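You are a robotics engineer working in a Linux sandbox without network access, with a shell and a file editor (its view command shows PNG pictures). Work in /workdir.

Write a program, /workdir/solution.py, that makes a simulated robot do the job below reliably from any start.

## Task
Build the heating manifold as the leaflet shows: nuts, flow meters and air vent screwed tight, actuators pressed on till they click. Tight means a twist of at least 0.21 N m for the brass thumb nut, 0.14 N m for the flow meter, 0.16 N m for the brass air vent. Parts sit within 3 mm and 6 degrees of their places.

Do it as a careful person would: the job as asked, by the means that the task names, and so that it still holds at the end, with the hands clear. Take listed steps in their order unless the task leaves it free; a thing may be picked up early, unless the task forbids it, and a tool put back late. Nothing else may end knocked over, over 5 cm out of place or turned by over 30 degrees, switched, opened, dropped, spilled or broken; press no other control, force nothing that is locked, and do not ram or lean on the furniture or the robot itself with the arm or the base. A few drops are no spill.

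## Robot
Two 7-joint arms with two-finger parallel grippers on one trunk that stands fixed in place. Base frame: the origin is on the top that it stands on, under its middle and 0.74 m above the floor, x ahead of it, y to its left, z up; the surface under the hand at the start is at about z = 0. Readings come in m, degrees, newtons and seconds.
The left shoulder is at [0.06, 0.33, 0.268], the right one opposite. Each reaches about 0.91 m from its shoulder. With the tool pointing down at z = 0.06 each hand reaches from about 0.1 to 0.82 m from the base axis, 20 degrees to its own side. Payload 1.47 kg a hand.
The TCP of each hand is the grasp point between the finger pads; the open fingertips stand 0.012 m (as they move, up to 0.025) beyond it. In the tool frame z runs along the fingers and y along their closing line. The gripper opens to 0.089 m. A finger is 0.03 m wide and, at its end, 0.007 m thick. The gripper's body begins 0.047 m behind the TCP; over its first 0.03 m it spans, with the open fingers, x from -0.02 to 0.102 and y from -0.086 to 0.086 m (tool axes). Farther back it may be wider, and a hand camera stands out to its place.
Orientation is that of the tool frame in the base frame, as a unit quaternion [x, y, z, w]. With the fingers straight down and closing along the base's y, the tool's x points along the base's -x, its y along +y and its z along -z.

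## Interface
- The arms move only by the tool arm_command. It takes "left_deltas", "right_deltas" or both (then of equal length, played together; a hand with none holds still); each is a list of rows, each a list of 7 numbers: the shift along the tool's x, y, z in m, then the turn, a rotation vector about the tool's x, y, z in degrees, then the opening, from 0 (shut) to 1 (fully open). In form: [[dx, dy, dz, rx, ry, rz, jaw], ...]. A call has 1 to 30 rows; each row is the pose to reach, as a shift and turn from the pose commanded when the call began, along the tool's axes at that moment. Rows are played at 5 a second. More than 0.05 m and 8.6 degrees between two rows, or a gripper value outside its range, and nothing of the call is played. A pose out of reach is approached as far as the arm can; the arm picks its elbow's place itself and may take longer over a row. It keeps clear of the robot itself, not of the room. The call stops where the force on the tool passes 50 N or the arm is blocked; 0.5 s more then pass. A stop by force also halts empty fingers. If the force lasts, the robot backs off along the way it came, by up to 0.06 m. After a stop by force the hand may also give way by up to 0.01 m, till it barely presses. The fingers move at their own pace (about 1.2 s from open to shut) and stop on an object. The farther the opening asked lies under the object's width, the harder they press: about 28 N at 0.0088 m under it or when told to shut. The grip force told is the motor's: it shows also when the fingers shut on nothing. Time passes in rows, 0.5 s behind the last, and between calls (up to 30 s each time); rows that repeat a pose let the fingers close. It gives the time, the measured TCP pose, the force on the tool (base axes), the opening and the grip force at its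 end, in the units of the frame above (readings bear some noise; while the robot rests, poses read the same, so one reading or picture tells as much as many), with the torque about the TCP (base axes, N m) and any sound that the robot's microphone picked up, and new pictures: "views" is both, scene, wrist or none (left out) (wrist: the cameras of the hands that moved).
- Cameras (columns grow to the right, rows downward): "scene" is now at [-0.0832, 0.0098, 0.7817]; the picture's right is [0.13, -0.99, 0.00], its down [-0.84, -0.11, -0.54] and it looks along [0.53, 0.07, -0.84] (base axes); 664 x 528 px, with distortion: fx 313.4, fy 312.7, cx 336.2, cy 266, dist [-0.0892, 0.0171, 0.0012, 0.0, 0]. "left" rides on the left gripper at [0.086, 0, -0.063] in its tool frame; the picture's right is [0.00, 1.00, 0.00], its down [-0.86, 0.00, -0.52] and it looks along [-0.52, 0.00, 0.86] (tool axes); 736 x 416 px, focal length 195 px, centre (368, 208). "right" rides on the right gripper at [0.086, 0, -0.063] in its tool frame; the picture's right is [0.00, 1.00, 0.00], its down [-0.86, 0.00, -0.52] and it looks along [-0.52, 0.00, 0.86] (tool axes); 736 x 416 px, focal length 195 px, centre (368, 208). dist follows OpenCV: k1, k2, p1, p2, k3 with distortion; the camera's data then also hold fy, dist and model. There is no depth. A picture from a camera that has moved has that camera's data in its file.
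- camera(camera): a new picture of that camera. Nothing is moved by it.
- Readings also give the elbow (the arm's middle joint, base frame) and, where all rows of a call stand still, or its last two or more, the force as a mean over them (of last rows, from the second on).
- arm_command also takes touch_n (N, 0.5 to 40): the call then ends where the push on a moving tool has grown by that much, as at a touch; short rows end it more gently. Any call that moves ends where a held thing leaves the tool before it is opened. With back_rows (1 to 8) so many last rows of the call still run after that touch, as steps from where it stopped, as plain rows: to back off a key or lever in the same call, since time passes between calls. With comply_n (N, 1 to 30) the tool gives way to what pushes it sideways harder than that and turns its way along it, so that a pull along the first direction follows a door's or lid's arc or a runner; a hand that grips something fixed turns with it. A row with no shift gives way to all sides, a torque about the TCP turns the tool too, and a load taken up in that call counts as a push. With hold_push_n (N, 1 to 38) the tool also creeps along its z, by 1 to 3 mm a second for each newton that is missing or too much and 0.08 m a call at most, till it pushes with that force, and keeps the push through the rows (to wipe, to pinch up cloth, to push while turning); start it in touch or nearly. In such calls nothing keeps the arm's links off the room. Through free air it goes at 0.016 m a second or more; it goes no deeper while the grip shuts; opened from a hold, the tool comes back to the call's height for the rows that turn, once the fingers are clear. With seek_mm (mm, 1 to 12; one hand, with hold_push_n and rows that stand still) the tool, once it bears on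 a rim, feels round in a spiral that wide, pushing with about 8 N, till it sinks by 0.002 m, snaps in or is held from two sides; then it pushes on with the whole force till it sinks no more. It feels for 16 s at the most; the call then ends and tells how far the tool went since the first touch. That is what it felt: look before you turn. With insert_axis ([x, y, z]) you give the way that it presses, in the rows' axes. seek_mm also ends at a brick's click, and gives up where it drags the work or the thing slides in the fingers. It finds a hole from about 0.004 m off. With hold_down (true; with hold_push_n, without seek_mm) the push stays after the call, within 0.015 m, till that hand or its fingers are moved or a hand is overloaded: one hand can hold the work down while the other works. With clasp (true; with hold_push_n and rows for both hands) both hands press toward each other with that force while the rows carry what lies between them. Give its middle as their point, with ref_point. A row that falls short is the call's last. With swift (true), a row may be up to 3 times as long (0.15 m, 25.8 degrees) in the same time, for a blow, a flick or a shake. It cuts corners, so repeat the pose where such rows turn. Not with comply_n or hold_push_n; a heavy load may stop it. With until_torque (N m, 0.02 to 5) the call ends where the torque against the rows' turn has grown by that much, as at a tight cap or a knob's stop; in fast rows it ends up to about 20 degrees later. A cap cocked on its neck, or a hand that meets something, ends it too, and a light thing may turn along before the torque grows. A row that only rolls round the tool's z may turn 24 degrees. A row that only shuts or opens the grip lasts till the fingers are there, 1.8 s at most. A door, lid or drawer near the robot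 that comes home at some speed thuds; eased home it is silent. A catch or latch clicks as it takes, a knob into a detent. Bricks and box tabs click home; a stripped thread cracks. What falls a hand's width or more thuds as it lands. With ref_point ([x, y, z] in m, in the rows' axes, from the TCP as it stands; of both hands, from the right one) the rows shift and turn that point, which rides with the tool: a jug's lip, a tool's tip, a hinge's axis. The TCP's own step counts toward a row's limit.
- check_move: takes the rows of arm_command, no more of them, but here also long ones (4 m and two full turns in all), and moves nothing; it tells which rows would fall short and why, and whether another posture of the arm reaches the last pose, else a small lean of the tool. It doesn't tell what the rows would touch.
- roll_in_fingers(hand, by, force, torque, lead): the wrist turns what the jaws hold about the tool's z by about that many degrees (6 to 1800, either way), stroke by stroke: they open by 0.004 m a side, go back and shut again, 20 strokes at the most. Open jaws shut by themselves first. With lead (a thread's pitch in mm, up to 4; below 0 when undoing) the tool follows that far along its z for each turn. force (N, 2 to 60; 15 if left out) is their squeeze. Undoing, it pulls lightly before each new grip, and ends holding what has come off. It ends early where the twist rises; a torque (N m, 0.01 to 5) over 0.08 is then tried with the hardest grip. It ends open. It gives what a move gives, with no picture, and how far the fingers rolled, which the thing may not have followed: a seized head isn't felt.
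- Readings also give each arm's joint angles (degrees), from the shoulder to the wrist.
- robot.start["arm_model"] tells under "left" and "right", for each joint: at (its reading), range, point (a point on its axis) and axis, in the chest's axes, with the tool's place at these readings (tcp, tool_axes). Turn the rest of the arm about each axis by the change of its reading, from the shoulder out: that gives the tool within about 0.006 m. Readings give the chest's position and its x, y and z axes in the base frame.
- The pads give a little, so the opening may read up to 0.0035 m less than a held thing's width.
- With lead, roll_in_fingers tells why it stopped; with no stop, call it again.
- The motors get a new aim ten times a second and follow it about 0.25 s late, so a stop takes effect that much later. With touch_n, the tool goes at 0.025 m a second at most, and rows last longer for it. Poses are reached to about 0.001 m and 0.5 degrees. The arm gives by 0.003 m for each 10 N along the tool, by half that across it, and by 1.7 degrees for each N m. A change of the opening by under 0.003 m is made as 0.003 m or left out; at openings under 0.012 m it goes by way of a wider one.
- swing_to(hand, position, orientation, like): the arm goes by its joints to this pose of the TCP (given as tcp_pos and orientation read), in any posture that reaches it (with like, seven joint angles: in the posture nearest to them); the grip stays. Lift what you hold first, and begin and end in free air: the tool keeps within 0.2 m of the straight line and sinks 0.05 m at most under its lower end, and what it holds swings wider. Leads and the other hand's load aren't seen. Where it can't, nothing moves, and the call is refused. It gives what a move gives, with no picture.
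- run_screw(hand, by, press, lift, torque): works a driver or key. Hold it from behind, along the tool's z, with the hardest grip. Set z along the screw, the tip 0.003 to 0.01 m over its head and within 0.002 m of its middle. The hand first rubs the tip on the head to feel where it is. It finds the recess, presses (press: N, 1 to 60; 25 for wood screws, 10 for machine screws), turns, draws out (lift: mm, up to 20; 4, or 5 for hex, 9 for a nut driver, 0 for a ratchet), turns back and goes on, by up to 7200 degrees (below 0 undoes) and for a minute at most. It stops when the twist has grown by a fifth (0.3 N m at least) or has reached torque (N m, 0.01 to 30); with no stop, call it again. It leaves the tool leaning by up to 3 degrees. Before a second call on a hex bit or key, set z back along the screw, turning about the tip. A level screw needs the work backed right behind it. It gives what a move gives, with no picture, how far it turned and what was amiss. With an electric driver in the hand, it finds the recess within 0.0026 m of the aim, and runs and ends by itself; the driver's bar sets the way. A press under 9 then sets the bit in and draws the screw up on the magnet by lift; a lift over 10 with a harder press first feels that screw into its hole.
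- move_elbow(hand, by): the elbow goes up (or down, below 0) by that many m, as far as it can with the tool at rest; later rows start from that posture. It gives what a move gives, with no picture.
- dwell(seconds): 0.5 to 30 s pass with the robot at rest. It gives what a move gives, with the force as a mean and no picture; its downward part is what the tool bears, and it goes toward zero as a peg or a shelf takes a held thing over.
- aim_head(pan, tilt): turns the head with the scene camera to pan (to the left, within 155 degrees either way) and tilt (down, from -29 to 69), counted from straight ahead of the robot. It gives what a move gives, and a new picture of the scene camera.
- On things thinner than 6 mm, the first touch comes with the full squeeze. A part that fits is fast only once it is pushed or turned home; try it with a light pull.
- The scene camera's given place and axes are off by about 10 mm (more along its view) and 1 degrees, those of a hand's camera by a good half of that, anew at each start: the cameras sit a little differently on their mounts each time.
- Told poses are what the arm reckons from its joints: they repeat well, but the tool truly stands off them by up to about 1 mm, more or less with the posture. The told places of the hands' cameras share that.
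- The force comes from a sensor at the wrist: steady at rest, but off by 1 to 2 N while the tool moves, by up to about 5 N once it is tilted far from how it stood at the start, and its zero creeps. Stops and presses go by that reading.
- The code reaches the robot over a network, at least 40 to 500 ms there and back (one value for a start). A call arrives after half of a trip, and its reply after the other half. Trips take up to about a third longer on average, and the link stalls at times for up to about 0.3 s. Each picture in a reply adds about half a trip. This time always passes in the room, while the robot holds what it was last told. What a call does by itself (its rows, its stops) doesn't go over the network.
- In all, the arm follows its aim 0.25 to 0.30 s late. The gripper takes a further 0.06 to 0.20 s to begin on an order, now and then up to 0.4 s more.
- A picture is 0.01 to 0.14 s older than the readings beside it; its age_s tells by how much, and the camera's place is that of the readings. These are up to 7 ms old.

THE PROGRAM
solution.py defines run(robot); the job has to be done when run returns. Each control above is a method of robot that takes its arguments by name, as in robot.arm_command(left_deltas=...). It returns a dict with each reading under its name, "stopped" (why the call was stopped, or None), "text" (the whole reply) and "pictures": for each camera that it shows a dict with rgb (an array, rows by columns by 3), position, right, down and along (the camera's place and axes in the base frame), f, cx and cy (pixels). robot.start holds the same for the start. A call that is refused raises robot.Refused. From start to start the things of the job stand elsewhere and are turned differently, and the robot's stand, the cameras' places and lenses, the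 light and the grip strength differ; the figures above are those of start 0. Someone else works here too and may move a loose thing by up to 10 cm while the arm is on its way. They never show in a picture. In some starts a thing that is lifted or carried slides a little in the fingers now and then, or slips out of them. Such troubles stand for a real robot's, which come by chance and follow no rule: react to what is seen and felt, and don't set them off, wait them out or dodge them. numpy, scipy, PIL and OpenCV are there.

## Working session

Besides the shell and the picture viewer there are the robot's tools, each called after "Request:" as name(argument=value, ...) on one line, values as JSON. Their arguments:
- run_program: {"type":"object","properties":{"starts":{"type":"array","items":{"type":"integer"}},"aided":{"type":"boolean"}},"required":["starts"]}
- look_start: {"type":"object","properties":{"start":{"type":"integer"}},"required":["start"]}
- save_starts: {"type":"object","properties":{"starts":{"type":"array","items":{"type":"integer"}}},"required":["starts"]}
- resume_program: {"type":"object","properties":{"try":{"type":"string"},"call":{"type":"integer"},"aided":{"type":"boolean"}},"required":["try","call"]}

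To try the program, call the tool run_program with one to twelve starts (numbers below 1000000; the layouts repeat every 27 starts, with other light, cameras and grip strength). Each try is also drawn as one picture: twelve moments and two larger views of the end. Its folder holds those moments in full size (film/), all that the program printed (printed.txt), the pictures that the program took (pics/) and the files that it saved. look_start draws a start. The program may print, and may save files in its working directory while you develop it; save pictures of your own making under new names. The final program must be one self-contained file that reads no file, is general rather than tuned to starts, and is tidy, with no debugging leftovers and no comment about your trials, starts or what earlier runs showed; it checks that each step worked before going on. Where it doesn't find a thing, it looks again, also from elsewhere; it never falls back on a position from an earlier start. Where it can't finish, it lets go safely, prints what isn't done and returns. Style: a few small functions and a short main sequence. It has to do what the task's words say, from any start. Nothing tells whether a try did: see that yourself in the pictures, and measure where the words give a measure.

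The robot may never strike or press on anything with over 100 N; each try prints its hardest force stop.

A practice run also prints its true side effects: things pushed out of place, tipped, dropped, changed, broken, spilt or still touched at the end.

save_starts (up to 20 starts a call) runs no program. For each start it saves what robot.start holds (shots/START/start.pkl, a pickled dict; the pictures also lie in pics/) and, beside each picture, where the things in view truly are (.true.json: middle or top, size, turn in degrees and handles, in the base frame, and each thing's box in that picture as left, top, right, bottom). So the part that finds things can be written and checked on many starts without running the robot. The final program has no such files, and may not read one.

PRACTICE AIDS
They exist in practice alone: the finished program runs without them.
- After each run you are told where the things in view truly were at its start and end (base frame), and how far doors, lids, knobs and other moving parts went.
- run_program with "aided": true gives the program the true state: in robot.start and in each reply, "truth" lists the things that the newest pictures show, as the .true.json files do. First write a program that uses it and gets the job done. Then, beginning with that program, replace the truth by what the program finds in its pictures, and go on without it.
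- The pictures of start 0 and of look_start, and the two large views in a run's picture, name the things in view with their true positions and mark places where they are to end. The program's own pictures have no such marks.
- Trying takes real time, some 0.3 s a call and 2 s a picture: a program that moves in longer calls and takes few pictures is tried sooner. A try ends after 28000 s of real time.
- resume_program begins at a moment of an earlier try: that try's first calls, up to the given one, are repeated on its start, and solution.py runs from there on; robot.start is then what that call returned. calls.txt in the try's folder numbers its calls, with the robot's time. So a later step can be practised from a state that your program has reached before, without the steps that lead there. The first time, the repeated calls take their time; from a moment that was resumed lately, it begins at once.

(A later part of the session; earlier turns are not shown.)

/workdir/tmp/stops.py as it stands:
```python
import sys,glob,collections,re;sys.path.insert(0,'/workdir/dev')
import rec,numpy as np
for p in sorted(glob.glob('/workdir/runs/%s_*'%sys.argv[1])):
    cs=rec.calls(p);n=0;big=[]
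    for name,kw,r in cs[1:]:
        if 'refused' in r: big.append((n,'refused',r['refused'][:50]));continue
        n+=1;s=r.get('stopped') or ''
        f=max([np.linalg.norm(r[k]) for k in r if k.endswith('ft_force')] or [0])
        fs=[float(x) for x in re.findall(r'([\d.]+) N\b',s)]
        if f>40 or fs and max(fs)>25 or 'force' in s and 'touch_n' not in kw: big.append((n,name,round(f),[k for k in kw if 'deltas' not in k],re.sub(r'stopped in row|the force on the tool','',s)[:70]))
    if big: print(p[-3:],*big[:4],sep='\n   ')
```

Request:
run_program(starts=[336,337,338,339,340,341,342,343,344,345,346,347], aided=true)

```text
start 336: the program ran to its end; ended at 2565 s after 820 calls; force stops 0; side effects: none; picture: runs/031_start336/film.png
truly, at the start (base frame, m): red flow bar middle [0.433, 0.404, 0.048], turned -139.0 degrees; blue return bar middle [0.408, 0.245, 0.051], turned 0.0 degrees; clamp strap middle [0.234, 0.098, 0.014], turned -36.0 degrees; clamp strap middle [0.237, -0.068, 0.014], turned 141.0 degrees; red lock collar middle [0.396, -0.362, 0.016], turned 118.0 degrees; red lock collar middle [0.332, -0.434, 0.014], turned -12.0 degrees; red lock collar middle [0.2, -0.358, 0.012], turned -155.0 degrees; red thermometer middle [0.261, -0.251, 0.025], turned 103.0 degrees; blue thermometer middle [0.254, -0.437, 0.016], turned 18.0 degrees; brass thumb nut middle [0.216, 0.208, 0.016], turned -135.0 degrees; brass thumb nut middle [0.548, -0.335, 0.016], turned -158.0 degrees; flow meter middle [0.194, -0.295, 0.016], turned -154.0 degrees; flow meter middle [0.407, -0.417, 0.018], turned 161.0 degrees; flow meter middle [0.493, -0.399, 0.02], turned -82.0 degrees; brass air vent middle [0.091, -0.196, 0.016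], turned -172.0 degrees; white actuator middle [0.287, -0.341, 0.03], turned 58.0 degrees
truly, at the end (base frame, m): red flow bar middle [0.454, -0.001, 0.06], turned -90.0 degrees; blue return bar middle [0.363, -0.001, 0.06], turned -90.0 degrees; clamp strap middle [0.408, -0.089, 0.079], turned -90.0 degrees; clamp strap middle [0.408, 0.088, 0.079], turned 90.0 degrees; red lock collar middle [0.454, 0.05, 0.102], turned 139.0 degrees; red lock collar middle [0.453, -0.001, 0.102], turned 32.0 degrees; red lock collar middle [0.453, -0.051, 0.102], turned -177.0 degrees; red thermometer middle [0.454, -0.129, 0.094], turned 96.0 degrees; blue thermometer middle [0.364, -0.129, 0.094], turned 16.0 degrees; brass thumb nut middle [0.408, -0.088, 0.094], turned -173.0 degrees; brass thumb nut middle [0.408, 0.088, 0.094], turned 173.0 degrees; flow meter middle [0.453, -0.001, 0.112], turned 103.0 degrees; flow meter middle [0.454, 0.049, 0.112], turned -106.0 degrees; flow meter middle [0.453, -0.051, 0.112], turned -67.0 degrees; brass air vent middle [0.454, 0.127, 0.109], turned 180.0 degrees; white actuator middle [0.363, -0.051, 0.107], turned -103.0 degrees
The manifold is built.

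start 337: the program ran to its end; ended at 2526 s after 860 calls; force stops 0; side effects: none; picture: runs/031_start337/film.png
truly, at the start (base frame, m): red flow bar middle [0.406, 0.372, 0.047], turned -12.0 degrees; blue return bar middle [0.408, 0.195, 0.051], turned 0.0 degrees; clamp strap middle [0.228, 0.043, 0.013], turned -106.0 degrees; clamp strap middle [0.23, -0.051, 0.013], turned -85.0 degrees; red lock collar middle [0.21, -0.171, 0.016], turned -43.0 degrees; red lock collar middle [0.241, -0.414, 0.016], turned 171.0 degrees; red lock collar middle [0.309, -0.464, 0.016], turned 128.0 degrees; red thermometer middle [0.44, -0.386, 0.025], turned 38.0 degrees; blue thermometer middle [0.322, -0.304, 0.025], turned -9.0 degrees; brass thumb nut middle [0.258, 0.15, 0.016], turned -90.0 degrees; brass thumb nut middle [0.226, -0.465, 0.016], turned -124.0 degrees; flow meter middle [0.46, -0.565, 0.011], turned -126.0 degrees; flow meter middle [0.198, -0.284, 0.015], turned -133.0 degrees; flow meter middle [0.317, -0.244, 0.02], turned -150.0 degrees; brass air vent middle [0.412, -0.262, 0.024], turned -2.0 degrees; white actuator middle [0.543, -0.432, 0.03], turned 143.0 degrees
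truly, at the end (base frame, m): red flow bar middle [0.454, -0.051, 0.06], turned -90.0 degrees; blue return bar middle [0.364, -0.05, 0.06], turned -90.0 degrees; clamp strap middle [0.41, 0.038, 0.079], turned -91.0 degrees; clamp strap middle [0.41, -0.138, 0.079], turned -90.0 degrees; red lock collar middle [0.455, -0.051, 0.102], turned -7.0 degrees; red lock collar middle [0.455, -0.101, 0.102], turned 133.0 degrees; red lock collar middle [0.455, -0.001, 0.102], turned 109.0 degrees; red thermometer middle [0.455, -0.179, 0.094], turned 35.0 degrees; blue thermometer middle [0.363, -0.178, 0.094], turned -9.0 degrees; brass thumb nut middle [0.409, 0.038, 0.094], turned -131.0 degrees; brass thumb nut middle [0.408, -0.138, 0.094], turned -154.0 degrees; flow meter middle [0.454, -0.001, 0.112], turned 83.0 degrees; flow meter middle [0.454, -0.101, 0.112], turned 170.0 degrees; flow meter middle [0.454, -0.051, 0.112], turned 129.0 degrees; brass air vent middle [0.454, 0.077, 0.109], turned -77.0 degrees; white actuator middle [0.364, 0.0, 0.107], turned -120.0 degrees
Trying again, as the fingers did not close on the strap.
Trying again, as the fingers did not close on the meter.
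The manifold is built.

start 338: the program ran to its end; ended at 2469 s after 773 calls; force stops 0; side effects: none; picture: runs/031_start338/film.png
truly, at the start (base frame, m): red flow bar middle [0.358, 0.335, 0.051], turned 0.0 degrees; blue return bar middle [0.321, 0.414, 0.047], turned -6.0 degrees; clamp strap middle [0.378, 0.226, 0.017], turned -150.0 degrees; clamp strap middle [0.163, 0.146, 0.012], turned -80.0 degrees; red lock collar middle [0.284, -0.279, 0.016], turned 52.0 degrees; red lock collar middle [0.287, -0.348, 0.016], turned -91.0 degrees; red lock collar middle [0.219, -0.108, 0.016], turned -15.0 degrees; red thermometer middle [0.162, -0.352, 0.025], turned 93.0 degrees; blue thermometer middle [0.356, -0.266, 0.025], turned 160.0 degrees; brass thumb nut middle [0.206, 0.243, 0.016], turned 139.0 degrees; brass thumb nut middle [0.442, -0.191, 0.016], turned 88.0 degrees; flow meter middle [0.29, -0.215, 0.02], turned 165.0 degrees; flow meter middle [0.367, -0.212, 0.02], turned -91.0 degrees; flow meter middle [0.226, -0.246, 0.02], turned -145.0 degrees; brass air vent middle [0.484, -0.287, 0.025], turned -94.0 degrees; white actuator middle [0.375, -0.349, 0.03], turned 112.0 degrees
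truly, at the end (base frame, m): red flow bar middle [0.404, 0.0, 0.06], turned -90.0 degrees; blue return bar middle [0.314, 0.0, 0.06], turned -90.0 degrees; clamp strap middle [0.36, 0.088, 0.079], turned 90.0 degrees; clamp strap middle [0.36, -0.088, 0.079], turned -90.0 degrees; red lock collar middle [0.405, 0.0, 0.102], turned 12.0 degrees; red lock collar middle [0.405, -0.05, 0.102], turned -125.0 degrees; red lock collar middle [0.404, 0.051, 0.102], turned -8.0 degrees; red thermometer middle [0.405, -0.128, 0.094], turned 65.0 degrees; blue thermometer middle [0.315, -0.128, 0.094], turned 158.0 degrees; brass thumb nut middle [0.358, -0.088, 0.094], turned 104.0 degrees; brass thumb nut middle [0.358, 0.088, 0.094], turned 52.0 degrees; flow meter middle [0.404, -0.05, 0.112], turned 107.0 degrees; flow meter middle [0.404, 0.0, 0.112], turned -73.0 degrees; flow meter middle [0.404, 0.05, 0.112], turned 110.0 degrees; brass air vent middle [0.404, 0.128, 0.109], turned 176.0 degrees; white actuator middle [0.314, 0.0, 0.107], turned -77.0 degrees
The manifold is built.

start 339: the program ran to its end; ended at 2229 s after 795 calls; force stops 0; side effects: none; picture: runs/031_start339/film.png
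truly, at the start (base frame, m): red flow bar middle [0.342, 0.398, 0.05], turned -21.0 degrees; blue return bar middle [0.408, 0.295, 0.051], turned 0.0 degrees; clamp strap middle [0.241, 0.149, 0.017], turned -165.0 degrees; clamp strap middle [0.257, -0.133, 0.017], turned -14.0 degrees; red lock collar middle [0.374, -0.141, 0.016], turned -34.0 degrees; red lock collar middle [0.328, -0.253, 0.016], turned -90.0 degrees; red lock collar middle [0.457, -0.275, 0.016], turned 73.0 degrees; red thermometer middle [0.573, -0.334, 0.025], turned 57.0 degrees; blue thermometer middle [0.464, -0.439, 0.016], turned 161.0 degrees; brass thumb nut middle [0.217, 0.293, 0.016], turned 53.0 degrees; brass thumb nut middle [0.332, -0.308, 0.016], turned 4.0 degrees; flow meter middle [0.403, -0.301, 0.02], turned 4.0 degrees; flow meter middle [0.158, -0.258, 0.011], turned -44.0 degrees; flow meter middle [0.259, -0.257, 0.02], turned -164.0 degrees; brass air vent middle [0.19, -0.143, 0.02], turned -177.0 degrees; white actuator middle [0.372, -0.394, 0.026], turned -114.0 degrees
truly, at the end (base frame, m): red flow bar middle [0.454, 0.05, 0.06], turned -90.0 degrees; blue return bar middle [0.364, 0.051, 0.06], turned -90.0 degrees; clamp strap middle [0.41, -0.037, 0.079], turned -90.0 degrees; clamp strap middle [0.409, 0.14, 0.079], turned -90.0 degrees; red lock collar middle [0.454, 0.001, 0.102], turned -30.0 degrees; red lock collar middle [0.454, 0.101, 0.102], turned -60.0 degrees; red lock collar middle [0.453, 0.05, 0.102], turned 75.0 degrees; red thermometer middle [0.455, -0.078, 0.094], turned 50.0 degrees; blue thermometer middle [0.365, -0.076, 0.094], turned -75.0 degrees; brass thumb nut middle [0.408, -0.038, 0.094], turned 18.0 degrees; brass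 thumb nut middle [0.408, 0.138, 0.094], turned -33.0 degrees; flow meter middle [0.454, 0.1, 0.112], turned -81.0 degrees; flow meter middle [0.454, 0.0, 0.112], turned -5.0 degrees; flow meter middle [0.454, 0.05, 0.112], turned -94.0 degrees; brass air vent middle [0.454, 0.178, 0.109], turned -79.0 degrees; white actuator middle [0.364, 0.101, 0.107], turned -105.0 degrees
The manifold is built.

start 340: the program ran to its end; ended at 2269 s after 787 calls; force stops 0; side effects: none; picture: runs/031_start340/film.png
truly, at the start (base frame, m): red flow bar middle [0.318, 0.486, 0.048], turned -39.0 degrees; blue return bar middle [0.358, 0.345, 0.051], turned 0.0 degrees; clamp strap middle [0.173, 0.196, 0.017], turned -162.0 degrees; clamp strap middle [0.234, 0.068, 0.017], turned -1.0 degrees; red lock collar middle [0.174, 0.025, 0.016], turned 35.0 degrees; red lock collar middle [0.3, -0.337, 0.013], turned -11.0 degrees; red lock collar middle [0.364, -0.266, 0.016], turned -75.0 degrees; red thermometer middle [0.395, -0.344, 0.012], turned -173.0 degrees; blue thermometer middle [0.366, -0.205, 0.025], turned 172.0 degrees; brass thumb nut middle [0.272, 0.291, 0.016], turned -22.0 degrees; brass thumb nut middle [0.23, -0.259, 0.016], turned 131.0 degrees; flow meter middle [0.477, -0.28, 0.02], turned 171.0 degrees; flow meter middle [0.149, -0.117, 0.015], turned -115.0 degrees; flow meter middle [0.21, -0.201, 0.02], turned -162.0 degrees; brass air vent middle [0.454, -0.347, 0.02], turned -89.0 degrees; white actuator middle [0.268, -0.096, 0.03], turned -37.0 degrees
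truly, at the end (base frame, m): red flow bar middle [0.403, 0.1, 0.06], turned -90.0 degrees; blue return bar middle [0.313, 0.1, 0.06], turned -90.0 degrees; clamp strap middle [0.357, 0.188, 0.079], turned -90.0 degrees; clamp strap middle [0.358, 0.011, 0.079], turned -90.0 degrees; red lock collar middle [0.403, 0.101, 0.102], turned -5.0 degrees; red lock collar middle [0.404, 0.05, 0.102], turned 34.0 degrees; red lock collar middle [0.404, 0.15, 0.102], turned -109.0 degrees; red thermometer middle [0.404, -0.027, 0.094], turned -165.0 degrees; blue thermometer middle [0.315, -0.028, 0.094], turned 174.0 degrees; brass thumb nut middle [0.358, 0.188, 0.094], turned -63.0 degrees; brass thumb nut middle [0.358, 0.012, 0.094], turned 101.0 degrees; flow meter middle [0.403, 0.05, 0.112], turned -111.0 degrees; flow meter middle [0.403, 0.1, 0.112], turned -133.0 degrees; flow meter middle [0.403, 0.15, 0.112], turned 79.0 degrees; brass air vent middle [0.403, 0.228, 0.109], turned -75.0 degrees; white actuator middle [0.313, 0.1, 0.107], turned -118.0 degrees
The manifold is built.

start 341: the program ran to its end; ended at 2457 s after 804 calls; force stops 0; side effects: none; picture: runs/031_start341/film.png
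truly, at the start (base frame, m): red flow bar middle [0.434, 0.289, 0.048], turned -2.0 degrees; blue return bar middle [0.408, 0.245, 0.051], turned 0.0 degrees; clamp strap middle [0.2, 0.143, 0.012], turned 77.0 degrees; clamp strap middle [0.203, 0.081, 0.012], turned -99.0 degrees; red lock collar middle [0.229, -0.411, 0.016], turned -113.0 degrees; red lock collar middle [0.423, -0.436, 0.013], turned -105.0 degrees; red lock collar middle [0.222, -0.148, 0.016], turned 75.0 degrees; red thermometer middle [0.289, -0.443, 0.016], turned -53.0 degrees; blue thermometer middle [0.569, -0.279, 0.025], turned -109.0 degrees; brass thumb nut middle [0.281, 0.357, 0.016], turned -23.0 degrees; brass thumb nut middle [0.319, -0.187, 0.016], turned 13.0 degrees; flow meter middle [0.311, -0.377, 0.02], turned 179.0 degrees; flow meter middle [0.219, -0.336, 0.018], turned -85.0 degrees; flow meter middle [0.319, -0.317, 0.02], turned -157.0 degrees; brass air vent middle [0.253, -0.199, 0.025], turned 88.0 degrees; white actuator middle [0.233, 0.013, 0.03], turned 74.0 degrees
truly, at the end (base frame, m): red flow bar middle [0.453, 0.001, 0.06], turned -90.0 degrees; blue return bar middle [0.364, -0.001, 0.06], turned -90.0 degrees; clamp strap middle [0.409, -0.089, 0.079], turned 90.0 degrees; clamp strap middle [0.408, 0.088, 0.079], turned -90.0 degrees; red lock collar middle [0.453, 0.0, 0.102], turned -144.0 degrees; red lock collar middle [0.454, -0.05, 0.102], turned -63.0 degrees; red lock collar middle [0.453, 0.05, 0.102], turned 74.0 degrees; red thermometer middle [0.454, -0.128, 0.094], turned -55.0 degrees; blue thermometer middle [0.364, -0.128, 0.094], turned -111.0 degrees; brass thumb nut middle [0.408, -0.088, 0.094], turned -53.0 degrees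; brass thumb nut middle [0.408, 0.088, 0.094], turned 13.0 degrees; flow meter middle [0.453, 0.001, 0.112], turned -104.0 degrees; flow meter middle [0.454, -0.049, 0.112], turned -70.0 degrees; flow meter middle [0.453, 0.051, 0.112], turned -93.0 degrees; brass air vent middle [0.452, 0.129, 0.109], turned 111.0 degrees; white actuator middle [0.364, -0.001, 0.107], turned 111.0 degrees
Trying again, as the actuator cannot be passed to the other hand.
The manifold is built.

start 342: the program ran to its end; ended at 2694 s after 988 calls; force stops 0; side effects: none; picture: runs/031_start342/film.png
truly, at the start (base frame, m): red flow bar middle [0.385, 0.493, 0.048], turned -40.0 degrees; blue return bar middle [0.358, 0.345, 0.051], turned 0.0 degrees; clamp strap middle [0.168, 0.368, 0.017], turned 178.0 degrees; clamp strap middle [0.193, -0.019, 0.013], turned 86.0 degrees; red lock collar middle [0.426, -0.337, 0.013], turned -180.0 degrees; red lock collar middle [0.456, -0.256, 0.016], turned -17.0 degrees; red lock collar middle [0.257, -0.339, 0.012], turned 14.0 degrees; red thermometer middle [0.481, -0.342, 0.016], turned -53.0 degrees; blue thermometer middle [0.333, -0.339, 0.016], turned 68.0 degrees; brass thumb nut middle [0.172, 0.035, 0.016], turned -1.0 degrees; brass thumb nut middle [0.149, -0.124, 0.011], turned -162.0 degrees; flow meter middle [0.3, -0.236, 0.02], turned -23.0 degrees; flow meter middle [0.204, -0.307, 0.02], turned 164.0 degrees; flow meter middle [0.152, -0.221, 0.015], turned -65.0 degrees; brass air vent middle [0.379, -0.265, 0.025], turned -64.0 degrees; white actuator middle [0.363, -0.128, 0.03], turned 45.0 degrees
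truly, at the end (base frame, m): red flow bar middle [0.403, 0.101, 0.06], turned -90.0 degrees; blue return bar middle [0.314, 0.1, 0.06], turned -90.0 degrees; clamp strap middle [0.36, 0.012, 0.079], turned -90.0 degrees; clamp strap middle [0.359, 0.189, 0.079], turned 90.0 degrees; red lock collar middle [0.404, 0.101, 0.102], turned -180.0 degrees; red lock collar middle [0.403, 0.151, 0.102], turned 16.0 degrees; red lock collar middle [0.403, 0.051, 0.102], turned -83.0 degrees; red thermometer middle [0.404, -0.027, 0.094], turned -50.0 degrees; blue thermometer middle [0.315, -0.028, 0.094], turned 71.0 degrees; brass thumb nut middle [0.358, 0.188, 0.094], turned -40.0 degrees; brass thumb nut middle [0.358, 0.012, 0.094], turned 158.0 degrees; flow meter middle [0.403, 0.151, 0.112], turned -67.0 degrees; flow meter middle [0.403, 0.101, 0.112], turned -110.0 degrees; flow meter middle [0.403, 0.051, 0.112], turned -78.0 degrees; brass air vent middle [0.403, 0.229, 0.109], turned -60.0 degrees; white actuator middle [0.314, 0.05, 0.107], turned -92.0 degrees
Trying again, as the strap lies on its back.
Trying again, as the strap does not sit on its seat.
Trying again, as the strap lies on its back.
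Trying again, as the nut did not get tight.
The manifold is built.

start 343: the program ran to its end; ended at 2332 s after 799 calls; force stops 1, the hardest at 50 N; side effects: none; picture: runs/031_start343/film.png
truly, at the start (base frame, m): red flow bar middle [0.32, 0.383, 0.047], turned 174.0 degrees; blue return bar middle [0.34, 0.248, 0.05], turned 1.0 degrees; clamp strap middle [0.242, 0.035, 0.013], turned -75.0 degrees; clamp strap middle [0.203, -0.215, 0.013], turned 8.0 degrees; red lock collar middle [0.37, -0.301, 0.016], turned 113.0 degrees; red lock collar middle [0.543, -0.346, 0.016], turned 34.0 degrees; red lock collar middle [0.454, -0.44, 0.012], turned -139.0 degrees; red thermometer middle [0.484, -0.304, 0.027], turned -7.0 degrees; blue thermometer middle [0.528, -0.44, 0.016], turned -127.0 degrees; brass thumb nut middle [0.406, 0.319, 0.016], turned 7.0 degrees; brass thumb nut middle [0.221, -0.111, 0.016], turned -72.0 degrees; flow meter middle [0.197, -0.356, 0.016], turned -168.0 degrees; flow meter middle [0.45, -0.206, 0.02], turned -141.0 degrees; flow meter middle [0.405, -0.436, 0.016], turned -62.0 degrees; brass air vent middle [0.293, -0.029, 0.025], turned 68.0 degrees; white actuator middle [0.275, -0.254, 0.03], turned 43.0 degrees
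truly, at the end (base frame, m): red flow bar middle [0.454, 0.001, 0.06], turned -90.0 degrees; blue return bar middle [0.364, -0.001, 0.06], turned -90.0 degrees; clamp strap middle [0.409, 0.088, 0.079], turned -90.0 degrees; clamp strap middle [0.409, -0.087, 0.079], turned -90.0 degrees; red lock collar middle [0.454, 0.052, 0.102], turned 69.0 degrees; red lock collar middle [0.455, 0.001, 0.102], turned 31.0 degrees; red lock collar middle [0.455, -0.049, 0.102], turned -99.0 degrees; red thermometer middle [0.455, -0.126, 0.094], turned 152.0 degrees; blue thermometer middle [0.365, -0.128, 0.094], turned -133.0 degrees; brass thumb nut middle [0.409, -0.088, 0.094], turned -21.0 degrees; brass thumb nut middle [0.408, 0.088, 0.094], turned -111.0 degrees; flow meter middle [0.454, -0.049, 0.112], turned -109.0 degrees; flow meter middle [0.454, 0.051, 0.112], turned -101.0 degrees; flow meter middle [0.454, 0.001, 0.112], turned -39.0 degrees; brass air vent middle [0.453, 0.129, 0.109], turned -100.0 degrees; white actuator middle [0.364, 0.049, 0.107], turned -105.0 degrees
The manifold is built.

start 344: the program ran to its end; ended at 2524 s after 771 calls; force stops 0; side effects: none; picture: runs/031_start344/film.png
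truly, at the start (base frame, m): red flow bar middle [0.39, 0.506, 0.048], turned 21.0 degrees; blue return bar middle [0.364, 0.381, 0.051], turned 172.0 degrees; clamp strap middle [0.153, 0.193, 0.013], turned -166.0 degrees; clamp strap middle [0.193, 0.022, 0.014], turned -62.0 degrees; red lock collar middle [0.45, -0.307, 0.016], turned -53.0 degrees; red lock collar middle [0.291, -0.243, 0.016], turned -99.0 degrees; red lock collar middle [0.383, -0.335, 0.013], turned -110.0 degrees; red thermometer middle [0.522, -0.259, 0.025], turned -39.0 degrees; blue thermometer middle [0.274, -0.342, 0.016], turned -60.0 degrees; brass thumb nut middle [0.4, 0.29, 0.016], turned -2.0 degrees; brass thumb nut middle [0.228, -0.169, 0.016], turned 57.0 degrees; flow meter middle [0.178, -0.218, 0.02], turned -64.0 degrees; flow meter middle [0.5, -0.155, 0.02], turned 171.0 degrees; flow meter middle [0.147, -0.164, 0.016], turned -158.0 degrees; brass air vent middle [0.428, -0.12, 0.037], turned -90.0 degrees; white actuator middle [0.363, -0.213, 0.03], turned -102.0 degrees
truly, at the end (base frame, m): red flow bar middle [0.403, 0.1, 0.06], turned -90.0 degrees; blue return bar middle [0.313, 0.099, 0.06], turned -90.0 degrees; clamp strap middle [0.359, 0.011, 0.079], turned -90.0 degrees; clamp strap middle [0.359, 0.188, 0.079], turned -90.0 degrees; red lock collar middle [0.403, 0.15, 0.102], turned -57.0 degrees; red lock collar middle [0.403, 0.1, 0.102], turned -98.0 degrees; red lock collar middle [0.403, 0.05, 0.102], turned -59.0 degrees; red thermometer middle [0.404, -0.028, 0.094], turned -46.0 degrees; blue thermometer middle [0.314, -0.028, 0.094], turned -63.0 degrees; brass thumb nut middle [0.358, 0.188, 0.094], turned -37.0 degrees; brass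 thumb nut middle [0.358, 0.012, 0.094], turned 4.0 degrees; flow meter middle [0.403, 0.05, 0.112], turned 105.0 degrees; flow meter middle [0.403, 0.15, 0.112], turned -104.0 degrees; flow meter middle [0.403, 0.1, 0.112], turned 97.0 degrees; brass air vent middle [0.403, 0.228, 0.109], turned -88.0 degrees; white actuator middle [0.314, 0.149, 0.107], turned -159.0 degrees
Trying again, as the red bar slipped.
Trying again, as there is no room for the left hand.
The manifold is built.

start 345: the program ran to its end; ended at 2235 s after 796 calls; force stops 0; side effects: none; picture: runs/031_start345/film.png
truly, at the start (base frame, m): red flow bar middle [0.408, 0.335, 0.051], turned 0.0 degrees; blue return bar middle [0.408, 0.245, 0.051], turned 0.0 degrees; clamp strap middle [0.221, 0.081, 0.012], turned 68.0 degrees; clamp strap middle [0.268, -0.085, 0.017], turned 0.0 degrees; red lock collar middle [0.333, -0.325, 0.016], turned -43.0 degrees; red lock collar middle [0.499, -0.446, 0.011], turned -24.0 degrees; red lock collar middle [0.461, -0.202, 0.016], turned -89.0 degrees; red thermometer middle [0.562, -0.379, 0.025], turned 106.0 degrees; brass thumb nut middle [0.343, 0.379, 0.016], turned -88.0 degrees; brass thumb nut middle [0.195, -0.3, 0.009], turned 59.0 degrees; flow meter middle [0.529, -0.261, 0.02], turned -74.0 degrees; flow meter middle [0.503, -0.342, 0.02], turned 147.0 degrees; flow meter middle [0.351, -0.191, 0.02], turned 152.0 degrees; brass air vent middle [0.434, -0.348, 0.025], turned 80.0 degrees; white actuator middle [0.262, -0.241, 0.03], turned -12.0 degrees; white actuator middle [0.403, -0.293, 0.035], turned -90.0 degrees
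truly, at the end (base frame, m): red flow bar middle [0.452, -0.001, 0.06], turned -90.0 degrees; blue return bar middle [0.362, -0.001, 0.06], turned -90.0 degrees; clamp strap middle [0.408, -0.088, 0.079], turned 90.0 degrees; clamp strap middle [0.408, 0.089, 0.079], turned -90.0 degrees; red lock collar middle [0.453, 0.049, 0.102], turned -79.0 degrees; red lock collar middle [0.453, -0.051, 0.102], turned -21.0 degrees; red lock collar middle [0.453, -0.001, 0.102], turned -100.0 degrees; red thermometer middle [0.453, -0.128, 0.094], turned 103.0 degrees; blue thermometer middle [0.363, -0.128, 0.094], turned -125.0 degrees; brass thumb nut middle [0.408, 0.088, 0.094], turned -122.0 degrees; brass thumb nut middle [0.408, -0.088, 0.094], turned -16.0 degrees; flow meter middle [0.452, -0.001, 0.112], turned 7.0 degrees; flow meter middle [0.452, -0.051, 0.112], turned -96.0 degrees; flow meter middle [0.452, 0.049, 0.112], turned -105.0 degrees; brass air vent middle [0.453, 0.127, 0.109], turned -176.0 degrees; white actuator middle [0.362, -0.001, 0.107], turned -36.0 degrees
The manifold is built.

start 346: the program ran to its end; ended at 2376 s after 824 calls; force stops 1, the hardest at 50 N; side effects: none; picture: runs/031_start346/film.png
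truly, at the start (base frame, m): red flow bar middle [0.45, 0.473, 0.047], turned -25.0 degrees; blue return bar middle [0.408, 0.295, 0.051], turned 0.0 degrees; clamp strap middle [0.211, 0.09, 0.017], turned 0.0 degrees; clamp strap middle [0.268, -0.035, 0.017], turned 0.0 degrees; red lock collar middle [0.367, -0.151, 0.016], turned -25.0 degrees; red lock collar middle [0.335, -0.396, 0.011], turned -62.0 degrees; red lock collar middle [0.449, -0.185, 0.016], turned -80.0 degrees; red thermometer middle [0.277, -0.359, 0.025], turned -20.0 degrees; blue thermometer middle [0.215, -0.224, 0.025], turned -97.0 degrees; brass thumb nut middle [0.287, 0.195, 0.016], turned -90.0 degrees; brass thumb nut middle [0.284, -0.158, 0.016], turned 85.0 degrees; flow meter middle [0.203, -0.374, 0.016], turned 80.0 degrees; flow meter middle [0.297, -0.286, 0.02], turned -93.0 degrees; flow meter middle [0.442, -0.254, 0.02], turned -168.0 degrees; brass air vent middle [0.535, -0.214, 0.025], turned -47.0 degrees; white actuator middle [0.393, -0.325, 0.03], turned -59.0 degrees
truly, at the end (base frame, m): red flow bar middle [0.453, 0.049, 0.06], turned -90.0 degrees; blue return bar middle [0.363, 0.049, 0.06], turned -90.0 degrees; clamp strap middle [0.409, 0.138, 0.079], turned 90.0 degrees; clamp strap middle [0.409, -0.038, 0.079], turned 90.0 degrees; red lock collar middle [0.454, 0.05, 0.102], turned -30.0 degrees; red lock collar middle [0.454, -0.001, 0.102], turned -68.0 degrees; red lock collar middle [0.454, 0.1, 0.102], turned -41.0 degrees; red thermometer middle [0.454, -0.078, 0.094], turned -13.0 degrees; blue thermometer middle [0.363, -0.079, 0.094], turned -96.0 degrees; brass thumb nut middle [0.408, -0.038, 0.094], turned -121.0 degrees;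 brass thumb nut middle [0.408, 0.138, 0.094], turned 38.0 degrees; flow meter middle [0.453, 0.049, 0.112], turned -83.0 degrees; flow meter middle [0.453, 0.099, 0.112], turned -74.0 degrees; flow meter middle [0.453, -0.001, 0.112], turned -66.0 degrees; brass air vent middle [0.453, 0.177, 0.109], turned -147.0 degrees; white actuator middle [0.363, 0.049, 0.107], turned -87.0 degrees
Trying again, as the fingers did not close on the strap.
The manifold is built.

start 347: the program ran to its end; ended at 2274 s after 803 calls; force stops 0; side effects: none; picture: runs/031_start347/film.png
truly, at the start (base frame, m): red flow bar middle [0.408, 0.385, 0.051], turned 0.0 degrees; blue return bar middle [0.392, 0.306, 0.051], turned -5.0 degrees; clamp strap middle [0.229, 0.112, 0.013], turned 113.0 degrees; clamp strap middle [0.194, -0.333, 0.01], turned -164.0 degrees; red lock collar middle [0.223, -0.199, 0.016], turned 114.0 degrees; red lock collar middle [0.395, -0.19, 0.016], turned -5.0 degrees; red lock collar middle [0.472, -0.365, 0.016], turned -143.0 degrees; red thermometer middle [0.558, -0.241, 0.025], turned 102.0 degrees; blue thermometer middle [0.296, -0.238, 0.025], turned -96.0 degrees; brass thumb nut middle [0.341, 0.448, 0.016], turned 11.0 degrees; brass thumb nut middle [0.336, -0.154, 0.016], turned 54.0 degrees; flow meter middle [0.248, -0.407, 0.014], turned -138.0 degrees; flow meter middle [0.471, -0.287, 0.02], turned -53.0 degrees; flow meter middle [0.418, -0.456, 0.011], turned -33.0 degrees; brass air vent middle [0.496, -0.145, 0.024], turned 57.0 degrees; white actuator middle [0.389, -0.315, 0.03], turned -174.0 degrees
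truly, at the end (base frame, m): red flow bar middle [0.452, 0.05, 0.06], turned -90.0 degrees; blue return bar middle [0.362, 0.048, 0.06], turned -90.0 degrees; clamp strap middle [0.407, 0.138, 0.079], turned 90.0 degrees; clamp strap middle [0.408, -0.039, 0.079], turned 90.0 degrees; red lock collar middle [0.452, 0.001, 0.102], turned 74.0 degrees; red lock collar middle [0.452, 0.101, 0.102], turned 23.0 degrees; red lock collar middle [0.452, 0.05, 0.102], turned -147.0 degrees; red thermometer middle [0.453, -0.078, 0.094], turned 101.0 degrees; blue thermometer middle [0.363, -0.079, 0.094], turned -101.0 degrees; brass thumb nut middle [0.408, -0.038, 0.094], turned -17.0 degrees; brass thumb nut middle [0.408, 0.138, 0.094], turned 19.0 degrees; flow meter middle [0.452, 0.0, 0.112], turned -8.0 degrees; flow meter middle [0.452, 0.1, 0.112], turned -69.0 degrees; flow meter middle [0.452, 0.05, 0.112], turned -70.0 degrees; brass air vent middle [0.452, 0.178, 0.109], turned -53.0 degrees; white actuator middle [0.362, -0.002, 0.107], turned -150.0 degrees
Trying again, as the fingers did not close on the strap.
The manifold is built.
```

```bash
cd /workdir; python3 tmp/stops.py 031 | cut -c1-420; echo; grep -h -A3 " slid \[" runs/031_*/notes.txt | head -0; for d in runs/031_*; do echo "${d: -3} $(grep -E "inspect (red|blue) bar| slid " $d/notes.txt | sed -E 's/^\[[0-9]+ [0-9]+s\] inspect (r|b)[a-z]* bar[^ ]* \[([^,]*),.*/\1\2/; s/^\[[0-9]+ [0-9]+s\] slid ([^ ]*) ([^ ]*) .*/S(\1>\2)/' | tr '\n' ' ')"; done
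```

```text
343
   (723, 'arm_command', 1, ['hold_push_n'], ' 6 (left hand):  passed its limit at 50 N (the readings are from after')
346
   (124, 'arm_command', 0, ['touch_n'], ' 15 (left hand):  passed its limit at 50 N (the readings are from afte')

336 b-1.79 S(1.79>0.887) S(0.887>-0.214) b0.1 r0.21 r0.42 b0.54 
337 b0.29 r0.69 r0.53 b-0.72 
338 b-2.3 S(2.32>0.118) b0.06 r0.48 r0.3 b0.17 
339 b-0.71 r0.37 r-0.02 b-0.78 
340 r1.3 S(-1.3>0.395) r-0.35 b0.18 r-0.41 b0.16 
341 b1.02 r1.93 S(-1.93>-0.524) S(-0.524>-0.0245) r-0.29 r-0.32 b1.04 
342 r-0.28 b-2.6 S(2.59>0.589) S(0.589>-0.611) S(-0.611>-0.811) b0.25 r-0.39 b0.34 
343 b0.65 r-0.62 r-0.58 b1.11 
344 r-0.0 b0.63 r0.02 b0.73 
345 r0.78 b0.63 r0.93 b0.62 
346 r0.17 b0.93 r0.13 b0.53 
347 r1.66 S(-1.66>-0.562) S(-0.562>0.638) S(0.638>0.538) r-0.02 b1.24 r-0.22 b1.1 
```

```bash
cd /workdir; for s in 337 341 344 346 347; do echo "== $s"; grep -B3 -A2 TROUBLE runs/031_start$s/notes.txt | cut -c1-190; done
```

```text
== 337
[146 382s] === step 3
[154 401s] take strap(231,-51,15|7){-1.0,-0.2,-1.7|-4} right tilt 7 cost 18 fits 1 spare 16
[157 410s] short 0.589 width 9.7 20
[157 410s] TROUBLE the fingers did not close on the strap
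[175 456s] track [0.05,-0.04] 1.15 base [409.2,-49.7] [1.0,0.5] [1.32,0.45] [1.52,0.45]
[175 456s] around meter(318,-244,20|97){-1.0,0.5,0.3|0} meter(462,-569,8|101){-1.6,3.5,2.9|-4} strap(134,-41,7|0){-1.0,0.1,0.5|0} meter(201,-285,14|83){-2.8,0.8,1.1|2} {}
--
[397 1418s] gone meter(196,-283,13|83){-2.8,27.7,2.1|3} [0.44,0.12]
[401 1426s] take meter(187,-255,11|78){5.8,0.1,3.9|8} right tilt 24 cost 253 fits 0 spare 16
[404 1437s] short 0.428 width 25.3 19
[404 1437s] TROUBLE the fingers did not close on the meter
[412 1448s] === step 8
[419 1468s] take meter(190,-256,15|80){2.2,0.8,-0.3|5} left tilt 24 cost 199 fits 0 spare 16
== 341
[672 2189s] === step 15
[677 2197s] take actuator(428,-376,30|90){-0.1,-0.5,0.4|0} right tilt 12 cost 136 fits 0 spare 16
[683 2211s] hold actuator(433,-369,96|90) [1.38,0.35] 41.4
[683 2211s] TROUBLE the actuator cannot be passed to the other hand
[692 2237s] laid down actuator(242,-41,30|90)
[692 2237s] === step 15
== 344
[58 163s] === step 0
[62 202s] take red bar(392,506,49|0){-1.6,-0.4,-1.4|1} left tilt 0 cost 0 fits 1 spare 16
[69 217s] hold red bar(391,507,116|0){-1.5,-0.8,-1.3|1} [1.59,0.34] 31.9
[72 225s] TROUBLE the red bar slipped
[90 261s] track [0.06,0.39] 0.0171 base [358.0,99.5] [1.01,0.51]
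[90 261s] around red bar(403,99,60|0){0.1,1.2,0.5|0} {}
--
[169 467s] === step 3
[173 475s] take strap(153,192,12|6){-0.1,1.0,0.8|-1} left tilt 11 cost 52 fits 1 spare 16
[179 487s] hold strap(153,185,79|6){0.2,1.0,1.0|-2} [1.77,0.47] 20.1
[179 487s] TROUBLE there is no room for the left hand
[186 503s] laid down strap(193,80,17|0)
[186 503s] === step 3
== 346
[117 288s] === step 2
[122 298s] take strap(210,90,16|0){0.6,0.5,0.8|0} left tilt 0 cost 0 fits 1 spare 16
[125 305s] short 2.75 width 9.6 20
[125 305s] TROUBLE the fingers did not close on the strap
[133 314s] === step 2
[137 324s] take strap(247,122,16|0){0.6,0.5,0.6|0} left tilt 0 cost 0 fits 1 spare 16
== 347
[166 396s] laid down meter(243,-51,20|97)
[172 405s] take strap(194,-333,9|5){-0.1,-0.5,1.4|0} right tilt 27 cost 178 fits 0 spare 16
[174 411s] short 6.86 width 35.6 20
[174 411s] TROUBLE the fingers did not close on the strap
[182 421s] === step 3
[187 433s] take strap(163,-338,7|0){0.9,-0.3,0.2|0} right tilt 28 cost 221 fits 0 spare 9
```

```bash
cd /workdir; python3 tmp/cl.py 031_start343 716 726 | cut -c1-420; grep -E "^\[7[0-3][0-9] " runs/031_start343/notes.txt | cut -c1-220; echo; python3 tmp/cl.py 031_start346 120 128 | cut -c1-520
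```

```text
716 arm_ left_de=6 [363.9, -49.4, 210.0] tilt0 F [-0.4, -0.4, -0.4] w13.6 j [11, 5, 41, 115, -4, 60, 114] 
717 arm_ left_de=21 touch_n=4 [364.1, -49.8, 158.1] tilt0 F [-0.5, 0.1, 0.4] w13.6 j [13, 10, 40, 120, -8, 53, 117]  stopped in row 20 (left hand): touch
718 arm_ left_de=6 hold_pu=10 [364.8, -50.3, 157.8] tilt1 F [-2.4, 2.8, 10.4] w14.0 j [13, 10, 40, 120, -8, 52, 118] 
719 arm_ left_de=6 hold_pu=14 [364.8, -50.3, 157.6] tilt0 F [-2.0, 2.9, 15.3] w14.4 j [13, 10, 40, 120, -8, 53, 118] 
720 arm_ left_de=6 hold_pu=18 [364.7, -50.2, 157.5] tilt1 F [-2.3, 2.4, 18.4] w14.4 j [13, 10, 40, 120, -8, 52, 117] 
721 arm_ left_de=6 hold_pu=22 [364.4, -50.0, 157.4] tilt1 F [-1.6, 2.0, 21.3] w14.0 j [13, 10, 40, 120, -8, 52, 117] 
722 arm_ left_de=6 hold_pu=26 [364.0, -50.2, 157.3] tilt1 F [-1.3, 2.2, 26.0] w14.4 j [13, 9, 40, 121, -8, 52, 117] 
723 arm_ left_de=6 hold_pu=30 [365.0, -50.2, 155.9] tilt1 F [-0.4, -0.4, -0.6] w23.6 j [13, 9, 40, 121, -8, 51, 117]  heard: snap stops so far: 1, the hardest at 50 N stopped in row 6 (left hand): the force on the tool passed its limit at 50 N (the readings are from after the stop); the commanded pose is now the measured one
724 arm_ left_de=5 [364.8, -50.2, 167.1] tilt1 F [-0.4, 0.0, -0.4] w13.6 j [12, 8, 40, 120, -7, 53, 116]  stops so far: 1, the hardest at 50 N stopped in row 2 (left hand): the held thing left the tool; the commanded pose is now the measured one
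725 arm_ left_de=24 [299.9, 550.5, 299.1] tilt0 F [-0.5, -0.1, -0.8] w14.0 j [2, -38, -33, 132, -20, 81, -23]  stops so far: 1, the hardest at 50 N
726 arm_ left_de=5 [159.9, 550.0, 299.2] tilt0 F [-0.5, 0.0, -0.6] w14.0 j [-11, -62, -32, 142, -28, 95, -30]  stops so far: 1, the hardest at 50 N
[701 2135s] hold actuator(271,-2,132|47){-1.1,0.1,-20.3|-14} [1.44,0.44] 42
[705 2143s] hold actuator(365,-52,134|0) [1.36,0.38] 42
[705 2143s] track [-0.8,3.0] -0.308 base [409.5,2.2] [0.63,0.3] [0.82,0.33] [1.72,0.18]
[707 2147s] poke [2.7,4.2] 7.86 [4.4,-2.9] [-0.8,0.0,-0.2]
[709 2151s] poke [0.0,0.0] -0.0428 [0.24,-0.85] [-0.7,0.3,0.0]
[715 2159s] track [-0.77,-0.26] -0.358 base [409.0,1.7] [0.29,0.35] [0.87,0.27] [1.69,0.38]
[715 2159s] inspect actuator(364,-50,106|0) [0.5,0.2,-2.5] [-0.0,-0.0,-0.0] [1.75,0.65]
[718 2170s] press 10 [364.8,-50.3,157.8] [-2.4,2.8,10.4] [1.06,-0.92,-0.0] 
[719 2172s] press 14 [364.8,-50.3,157.6] [-2.0,2.9,15.3] [1.0,-0.94,-0.0] 
[720 2174s] press 18 [364.7,-50.2,157.5] [-2.3,2.4,18.4] [0.95,-0.76,-0.0] 
[721 2176s] press 22 [364.4,-50.0,157.4] [-1.6,2.0,21.3] [0.54,-0.5,-0.0] 
[722 2178s] press 26 [364.0,-50.2,157.3] [-1.3,2.2,26.0] [0.1,-0.73,-0.0] 
[723 2180s] press 30 [365.0,-50.2,155.9] [-0.4,-0.4,-0.6] [0.96,-0.34,-0.0] heard: snap | stops so far: 1, the hardest at 50 N | stopped in row 6 (left hand): the force on the tool passed it
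[724 2180s] === step 16
[730 2197s] take blue thermometer(528,-439,15|0){0.0,-1.2,0.7|0} right tilt 0 cost 0 fits 1 spare 16
[737 2210s] hold blue thermometer(528,-439,83|0){-0.5,0.1,0.6|3} [1.5,0.4] 35.6

120 came camera=left 
121 arm_ left_de=6 [210.5, 89.5, 115.7] tilt0 F [0.1, 0.1, 0.5] w88.8 j [28, -32, 33, 162, 23, 48, -49] 
122 came camera=left 
123 arm_ left_de=5 [210.6, 88.9, 93.2] tilt0 F [-0.1, 0.3, 0.5] w35.9 j [27, -27, 35, 163, 23, 42, -49] 
124 arm_ left_de=15 touch_n=7 [210.7, 89.1, 40.9] tilt0 F [-0.1, -0.1, 0.3] w35.9 j [24, -14, 39, 166, 20, 27, -46]  stops so far: 1, the hardest at 50 N stopped in row 15 (left hand): the force on the tool passed its limit at 50 N (the readings are from after the stop); the commanded pose is now the measured one
125 arm_ left_de=1 [210.8, 88.2, 40.5] tilt0 F [-0.4, 0.3, 0.8] w9.6 j [24, -14, 39, 166, 20, 26, -46]  stops so far: 1, the hardest at 50 N
128 arm_ left_de=1 [210.9, 88.2, 40.6] tilt0 F [-0.3, 0.3, 0.6] w21.5 j [24, -14, 39, 166, 20, 26, -46]  stops so far: 1, the hardest at 50 N
```

```bash
cd /workdir; awk '/step 2/{f=1} f' runs/031_start342/notes.txt | cut -c1-175 | sed -n 1,100p | grep -v " track "
```

```text
[130 319s] === step 2
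[136 338s] take strap(195,-18,18|7){-2.4,-1.2,-5.0|-4} right tilt 7 cost 10 fits 1 spare 16
[142 349s] hold strap(191,-20,86|7){-3.2,-0.5,-4.8|-4} [1.7,0.38] 20
[145 354s] hold strap(360,188,124|1){-3.9,-0.5,-4.0|3} [1.87,0.42] 20
[147 360s] poke [0.0,0.0] 9.88 [0.66,-0.1] [1.2,0.0,-1.2]
[149 362s] poke [1.5,0.0] 8.58 [0.56,0.3] [-0.4,0.1,-0.9]
[151 366s] poke [-1.5,0.0] 7.58 [0.36,-0.3] [2.4,-0.3,-1.1]
[153 368s] poke [0.0,1.5] 7.88 [0.56,0.3] [2.1,-1.0,-1.0]
[155 371s] poke [-0.0,-1.5] 6.78 [0.56,0.2] [2.6,0.4,-1.6]
[158 374s] hold strap(358,189,124|0){-3.6,-0.2,-4.2|1} [1.87,0.3] 20
[160 380s] poke [0.0,0.0] 5.98 [0.36,-0.39] [2.3,0.1,0.1]
[166 387s] inspect strap(359,190,81|0){-2.1,-0.7,1.2|2} [-0.26,0.49,0.83] [-0.07,0.11,-0.19] [1.98,0.47]
[168 396s] lips 4.64
[169 397s] TROUBLE the strap lies on its back
[173 402s] === step 2
[179 417s] take strap(357,189,85|180){0.1,-0.5,-4.8|-180} left tilt 0 cost 70 fits 0 spare 16
[185 430s] hold strap(358,190,152|180){0.4,-1.0,-4.9|-180} [1.88,0.62] 20
[193 451s] hold strap(270,4,213|90){0.5,-5.6,0.2|0} [1.85,0.56] 20
[193 451s] pass strap(270,3,214|90){0.2,-4.9,-0.6|0} -> strap(271,0,212|91){-0.6,-1.7,0.6|-1} [1.93,0.56]
[201 466s] hold strap(271,0,213|91){-1.2,-1.7,0.4|-1} [1.8,0.35] 20
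[206 477s] hold strap(360,188,123|0){0.3,-0.4,1.7|179} [1.75,0.46] 20
[208 483s] poke [0.0,0.0] 3.93 [-0.22,0.23] [-1.0,-0.4,-0.2]
[214 489s] inspect strap(359,190,83|1){-0.2,-1.4,1.9|179} [-0.2,1.3,3.1] [-0.19,0.83,0.04] [1.97,0.51]
[214 489s] TROUBLE the strap does not sit on its seat
[218 496s] === step 2
[224 511s] take strap(359,190,82|2){-0.1,-1.0,3.1|178} left tilt 2 cost 4 fits 1 spare 16
[230 523s] hold strap(361,193,149|3){0.2,-0.6,3.5|177} [1.88,0.41] 20
[233 525s] hold strap(360,190,123|0){-0.6,-1.0,3.1|177} [1.88,0.48] 20
[235 529s] poke [0.0,0.0] 28.3 [0.29,-0.16] [0.0,-1.1,-0.2]
[237 532s] poke [1.5,0.0] 29.7 [1.89,0.54] [-0.4,-0.2,1.1]
[239 536s] poke [-1.5,0.0] 1.44 [-1.41,-0.16] [-0.2,-0.4,0.8]
[245 543s] inspect strap(359,190,81|0){-1.8,-1.0,4.5|180} [-0.01,0.79,0.52] [0.08,-0.25,-0.12] [1.99,0.59]
[247 551s] lips 4.94
[248 553s] TROUBLE the strap lies on its back
[252 558s] === step 2
[256 566s] take strap(358,190,86|180){0.1,-0.9,-1.2|0} left tilt 0 cost 70 fits 0 spare 16
[262 577s] hold strap(358,191,154|180){-0.7,-0.9,-0.6|0} [1.91,0.48] 20
[271 600s] hold strap(270,3,214|90){1.1,-2.0,1.2|0} [1.88,0.42] 20
[271 600s] pass strap(270,2,214|90){1.1,-1.2,0.7|0} -> strap(271,-1,215|90){0.4,2.0,-0.1|0} [1.87,0.49]
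[280 618s] hold strap(271,-1,216|91){-1.2,1.6,-1.5|-1} [1.62,0.22] 20
[286 632s] hold strap(360,189,123|0){-1.1,-0.2,-2.4|1} [1.75,0.44] 20
[288 638s] poke [0.0,0.0] 2.45 [0.38,0.2] [-0.7,0.3,0.1]
[295 646s] inspect strap(359,191,81|0){-0.1,-1.5,-1.0|0} [-0.33,1.15,0.97] [-0.19,-0.05,0.07] [1.98,0.5]
[297 655s] lips -0.463
[298 657s] === step 3
[309 680s] take strap(169,369,16|0){-0.5,-0.6,1.4|0} left tilt 28 cost 168 fits 0 spare 16
[315 691s] hold strap(169,389,78|0){-0.1,-1.8,1.8|0} [1.34,0.36] 20
[319 701s] laid down strap(353,381,17|0)
[324 708s] take strap(354,381,17|0){-0.5,-0.4,0.5|0} left tilt 0 cost 0 fits 1 spare 16
[330 719s] hold strap(355,383,85|0){-0.1,-1.7,0.1|0} [1.73,0.69] 20
[336 736s] hold strap(360,15,124|0){2.2,-0.8,-1.9|0} [1.89,0.36] 20
[338 742s] poke [0.0,0.0] 1.52 [-0.24,-0.33] [-0.3,0.3,1.5]
[344 750s] inspect strap(358,12,82|0){0.6,0.0,-1.5|0} [0.5,0.34,1.51] [-0.15,-0.39,0.05] [1.99,0.67]
[346 759s] lips 0.137
[351 766s] inspect strap(359,190,80|0){0.2,-0.6,-0.5|0} [0.51,0.56,0.49] [-0.44,-0.16,0.52] [1.99,0.56]
[355 773s] inspect strap(359,12,80|0){0.2,-0.0,-0.0|0} [0.89,-0.28,0.01] [0.21,-0.34,0.21] [1.99,0.55]
[355 773s] === step 4
[359 780s] take nut(172,36,16|0){-0.1,-0.9,-0.1|0} left tilt 0 cost 2 fits 1 spare 16
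[365 791s] hold nut(172,36,84|0){-0.8,-1.1,0.6|0} [1.46,0.26] 27.6
[368 796s] hold nut(359,189,128|0){-0.6,-1.1,0.5|0} [1.43,0.14] 27.6
[370 801s] poke [0.0,0.0] 5.77 [0.28,-1.26] [0.3,-3.4,0.5]
[376 808s] inspect nut(358,189,98|0){0.0,-1.4,2.0|0} [-0.3,-0.2,-2.0] [0.0,-0.0,-0.0] [1.72,0.52]
[379 879s] roll [357.7,187.8,120.6]  | fingers rolled: 920.0 | strokes: 6
[380 942s] roll [357.9,187.7,118.0]  | fingers rolled: 900.0 | strokes: 6
[381 980s] roll [357.6,187.8,117.1]  | fingers rolled: 320.0 | strokes: 4 | stopped: it turns too hard, or the strokes slip, at about 0.30 N m
[383 983s] TROUBLE the nut did not get tight
[387 988s] === step 4
[391 991s] inspect nut(359,189,99|0){-0.6,-1.0,-4.7|0} [0.14,-0.61,-1.27] [0.0,0.0,0.0] [1.52,0.42]
[394 1012s] roll [359.6,189.0,122.7]  | fingers rolled: 1.0 | strokes: 2 | stopped: the twist at the wrist rose to the torque asked for
[395 1025s] roll [359.9,189.1,122.6]  | fingers rolled: 1.0 | strokes: 2 | stopped: the twist at the wrist rose to the torque asked for
[397 1027s] === step 5
[403 1036s] take nut(149,-123,9|35){0.3,-0.9,2.1|3} left tilt 0 cost 108 fits 0 spare 16
[409 1047s] hold nut(148,-122,77|35){-0.3,-0.9,1.6|3} [1.69,0.58] 27.2
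[414 1062s] laid down nut(194,41,17|13){-21.6,-5.6,-1.4|-13}
[418 1067s] take nut(196,41,16|0){0.5,-0.1,0.1|0} left tilt 0 cost 1 fits 1 spare 16
[424 1078s] hold nut(197,42,84|0){0.1,-0.6,0.3|0} [1.6,0.43] 27.2
[427 1082s] hold nut(359,15,128|0){0.3,0.1,0.2|0} [1.44,0.22] 27.2
[429 1087s] poke [0.0,0.0] 5.64 [-0.56,-0.13] [-0.3,0.1,0.6]
[435 1094s] inspect nut(358,12,99|0){-0.2,-0.1,1.5|0} [-0.23,-0.07,-1.49] [0.0,-0.0,0.0] [1.69,0.53]
[438 1164s] roll [357.3,11.5,118.8]  | fingers rolled: 920.0 | strokes: 6
[439 1226s] roll [356.8,11.7,115.6]  | fingers rolled: 900.0 | strokes: 6
[440 1272s] roll [357.5,11.0,113.2]  | fingers rolled: 368.0 | strokes: 5 | stopped: the twist at the wrist rose to the torque asked for
```

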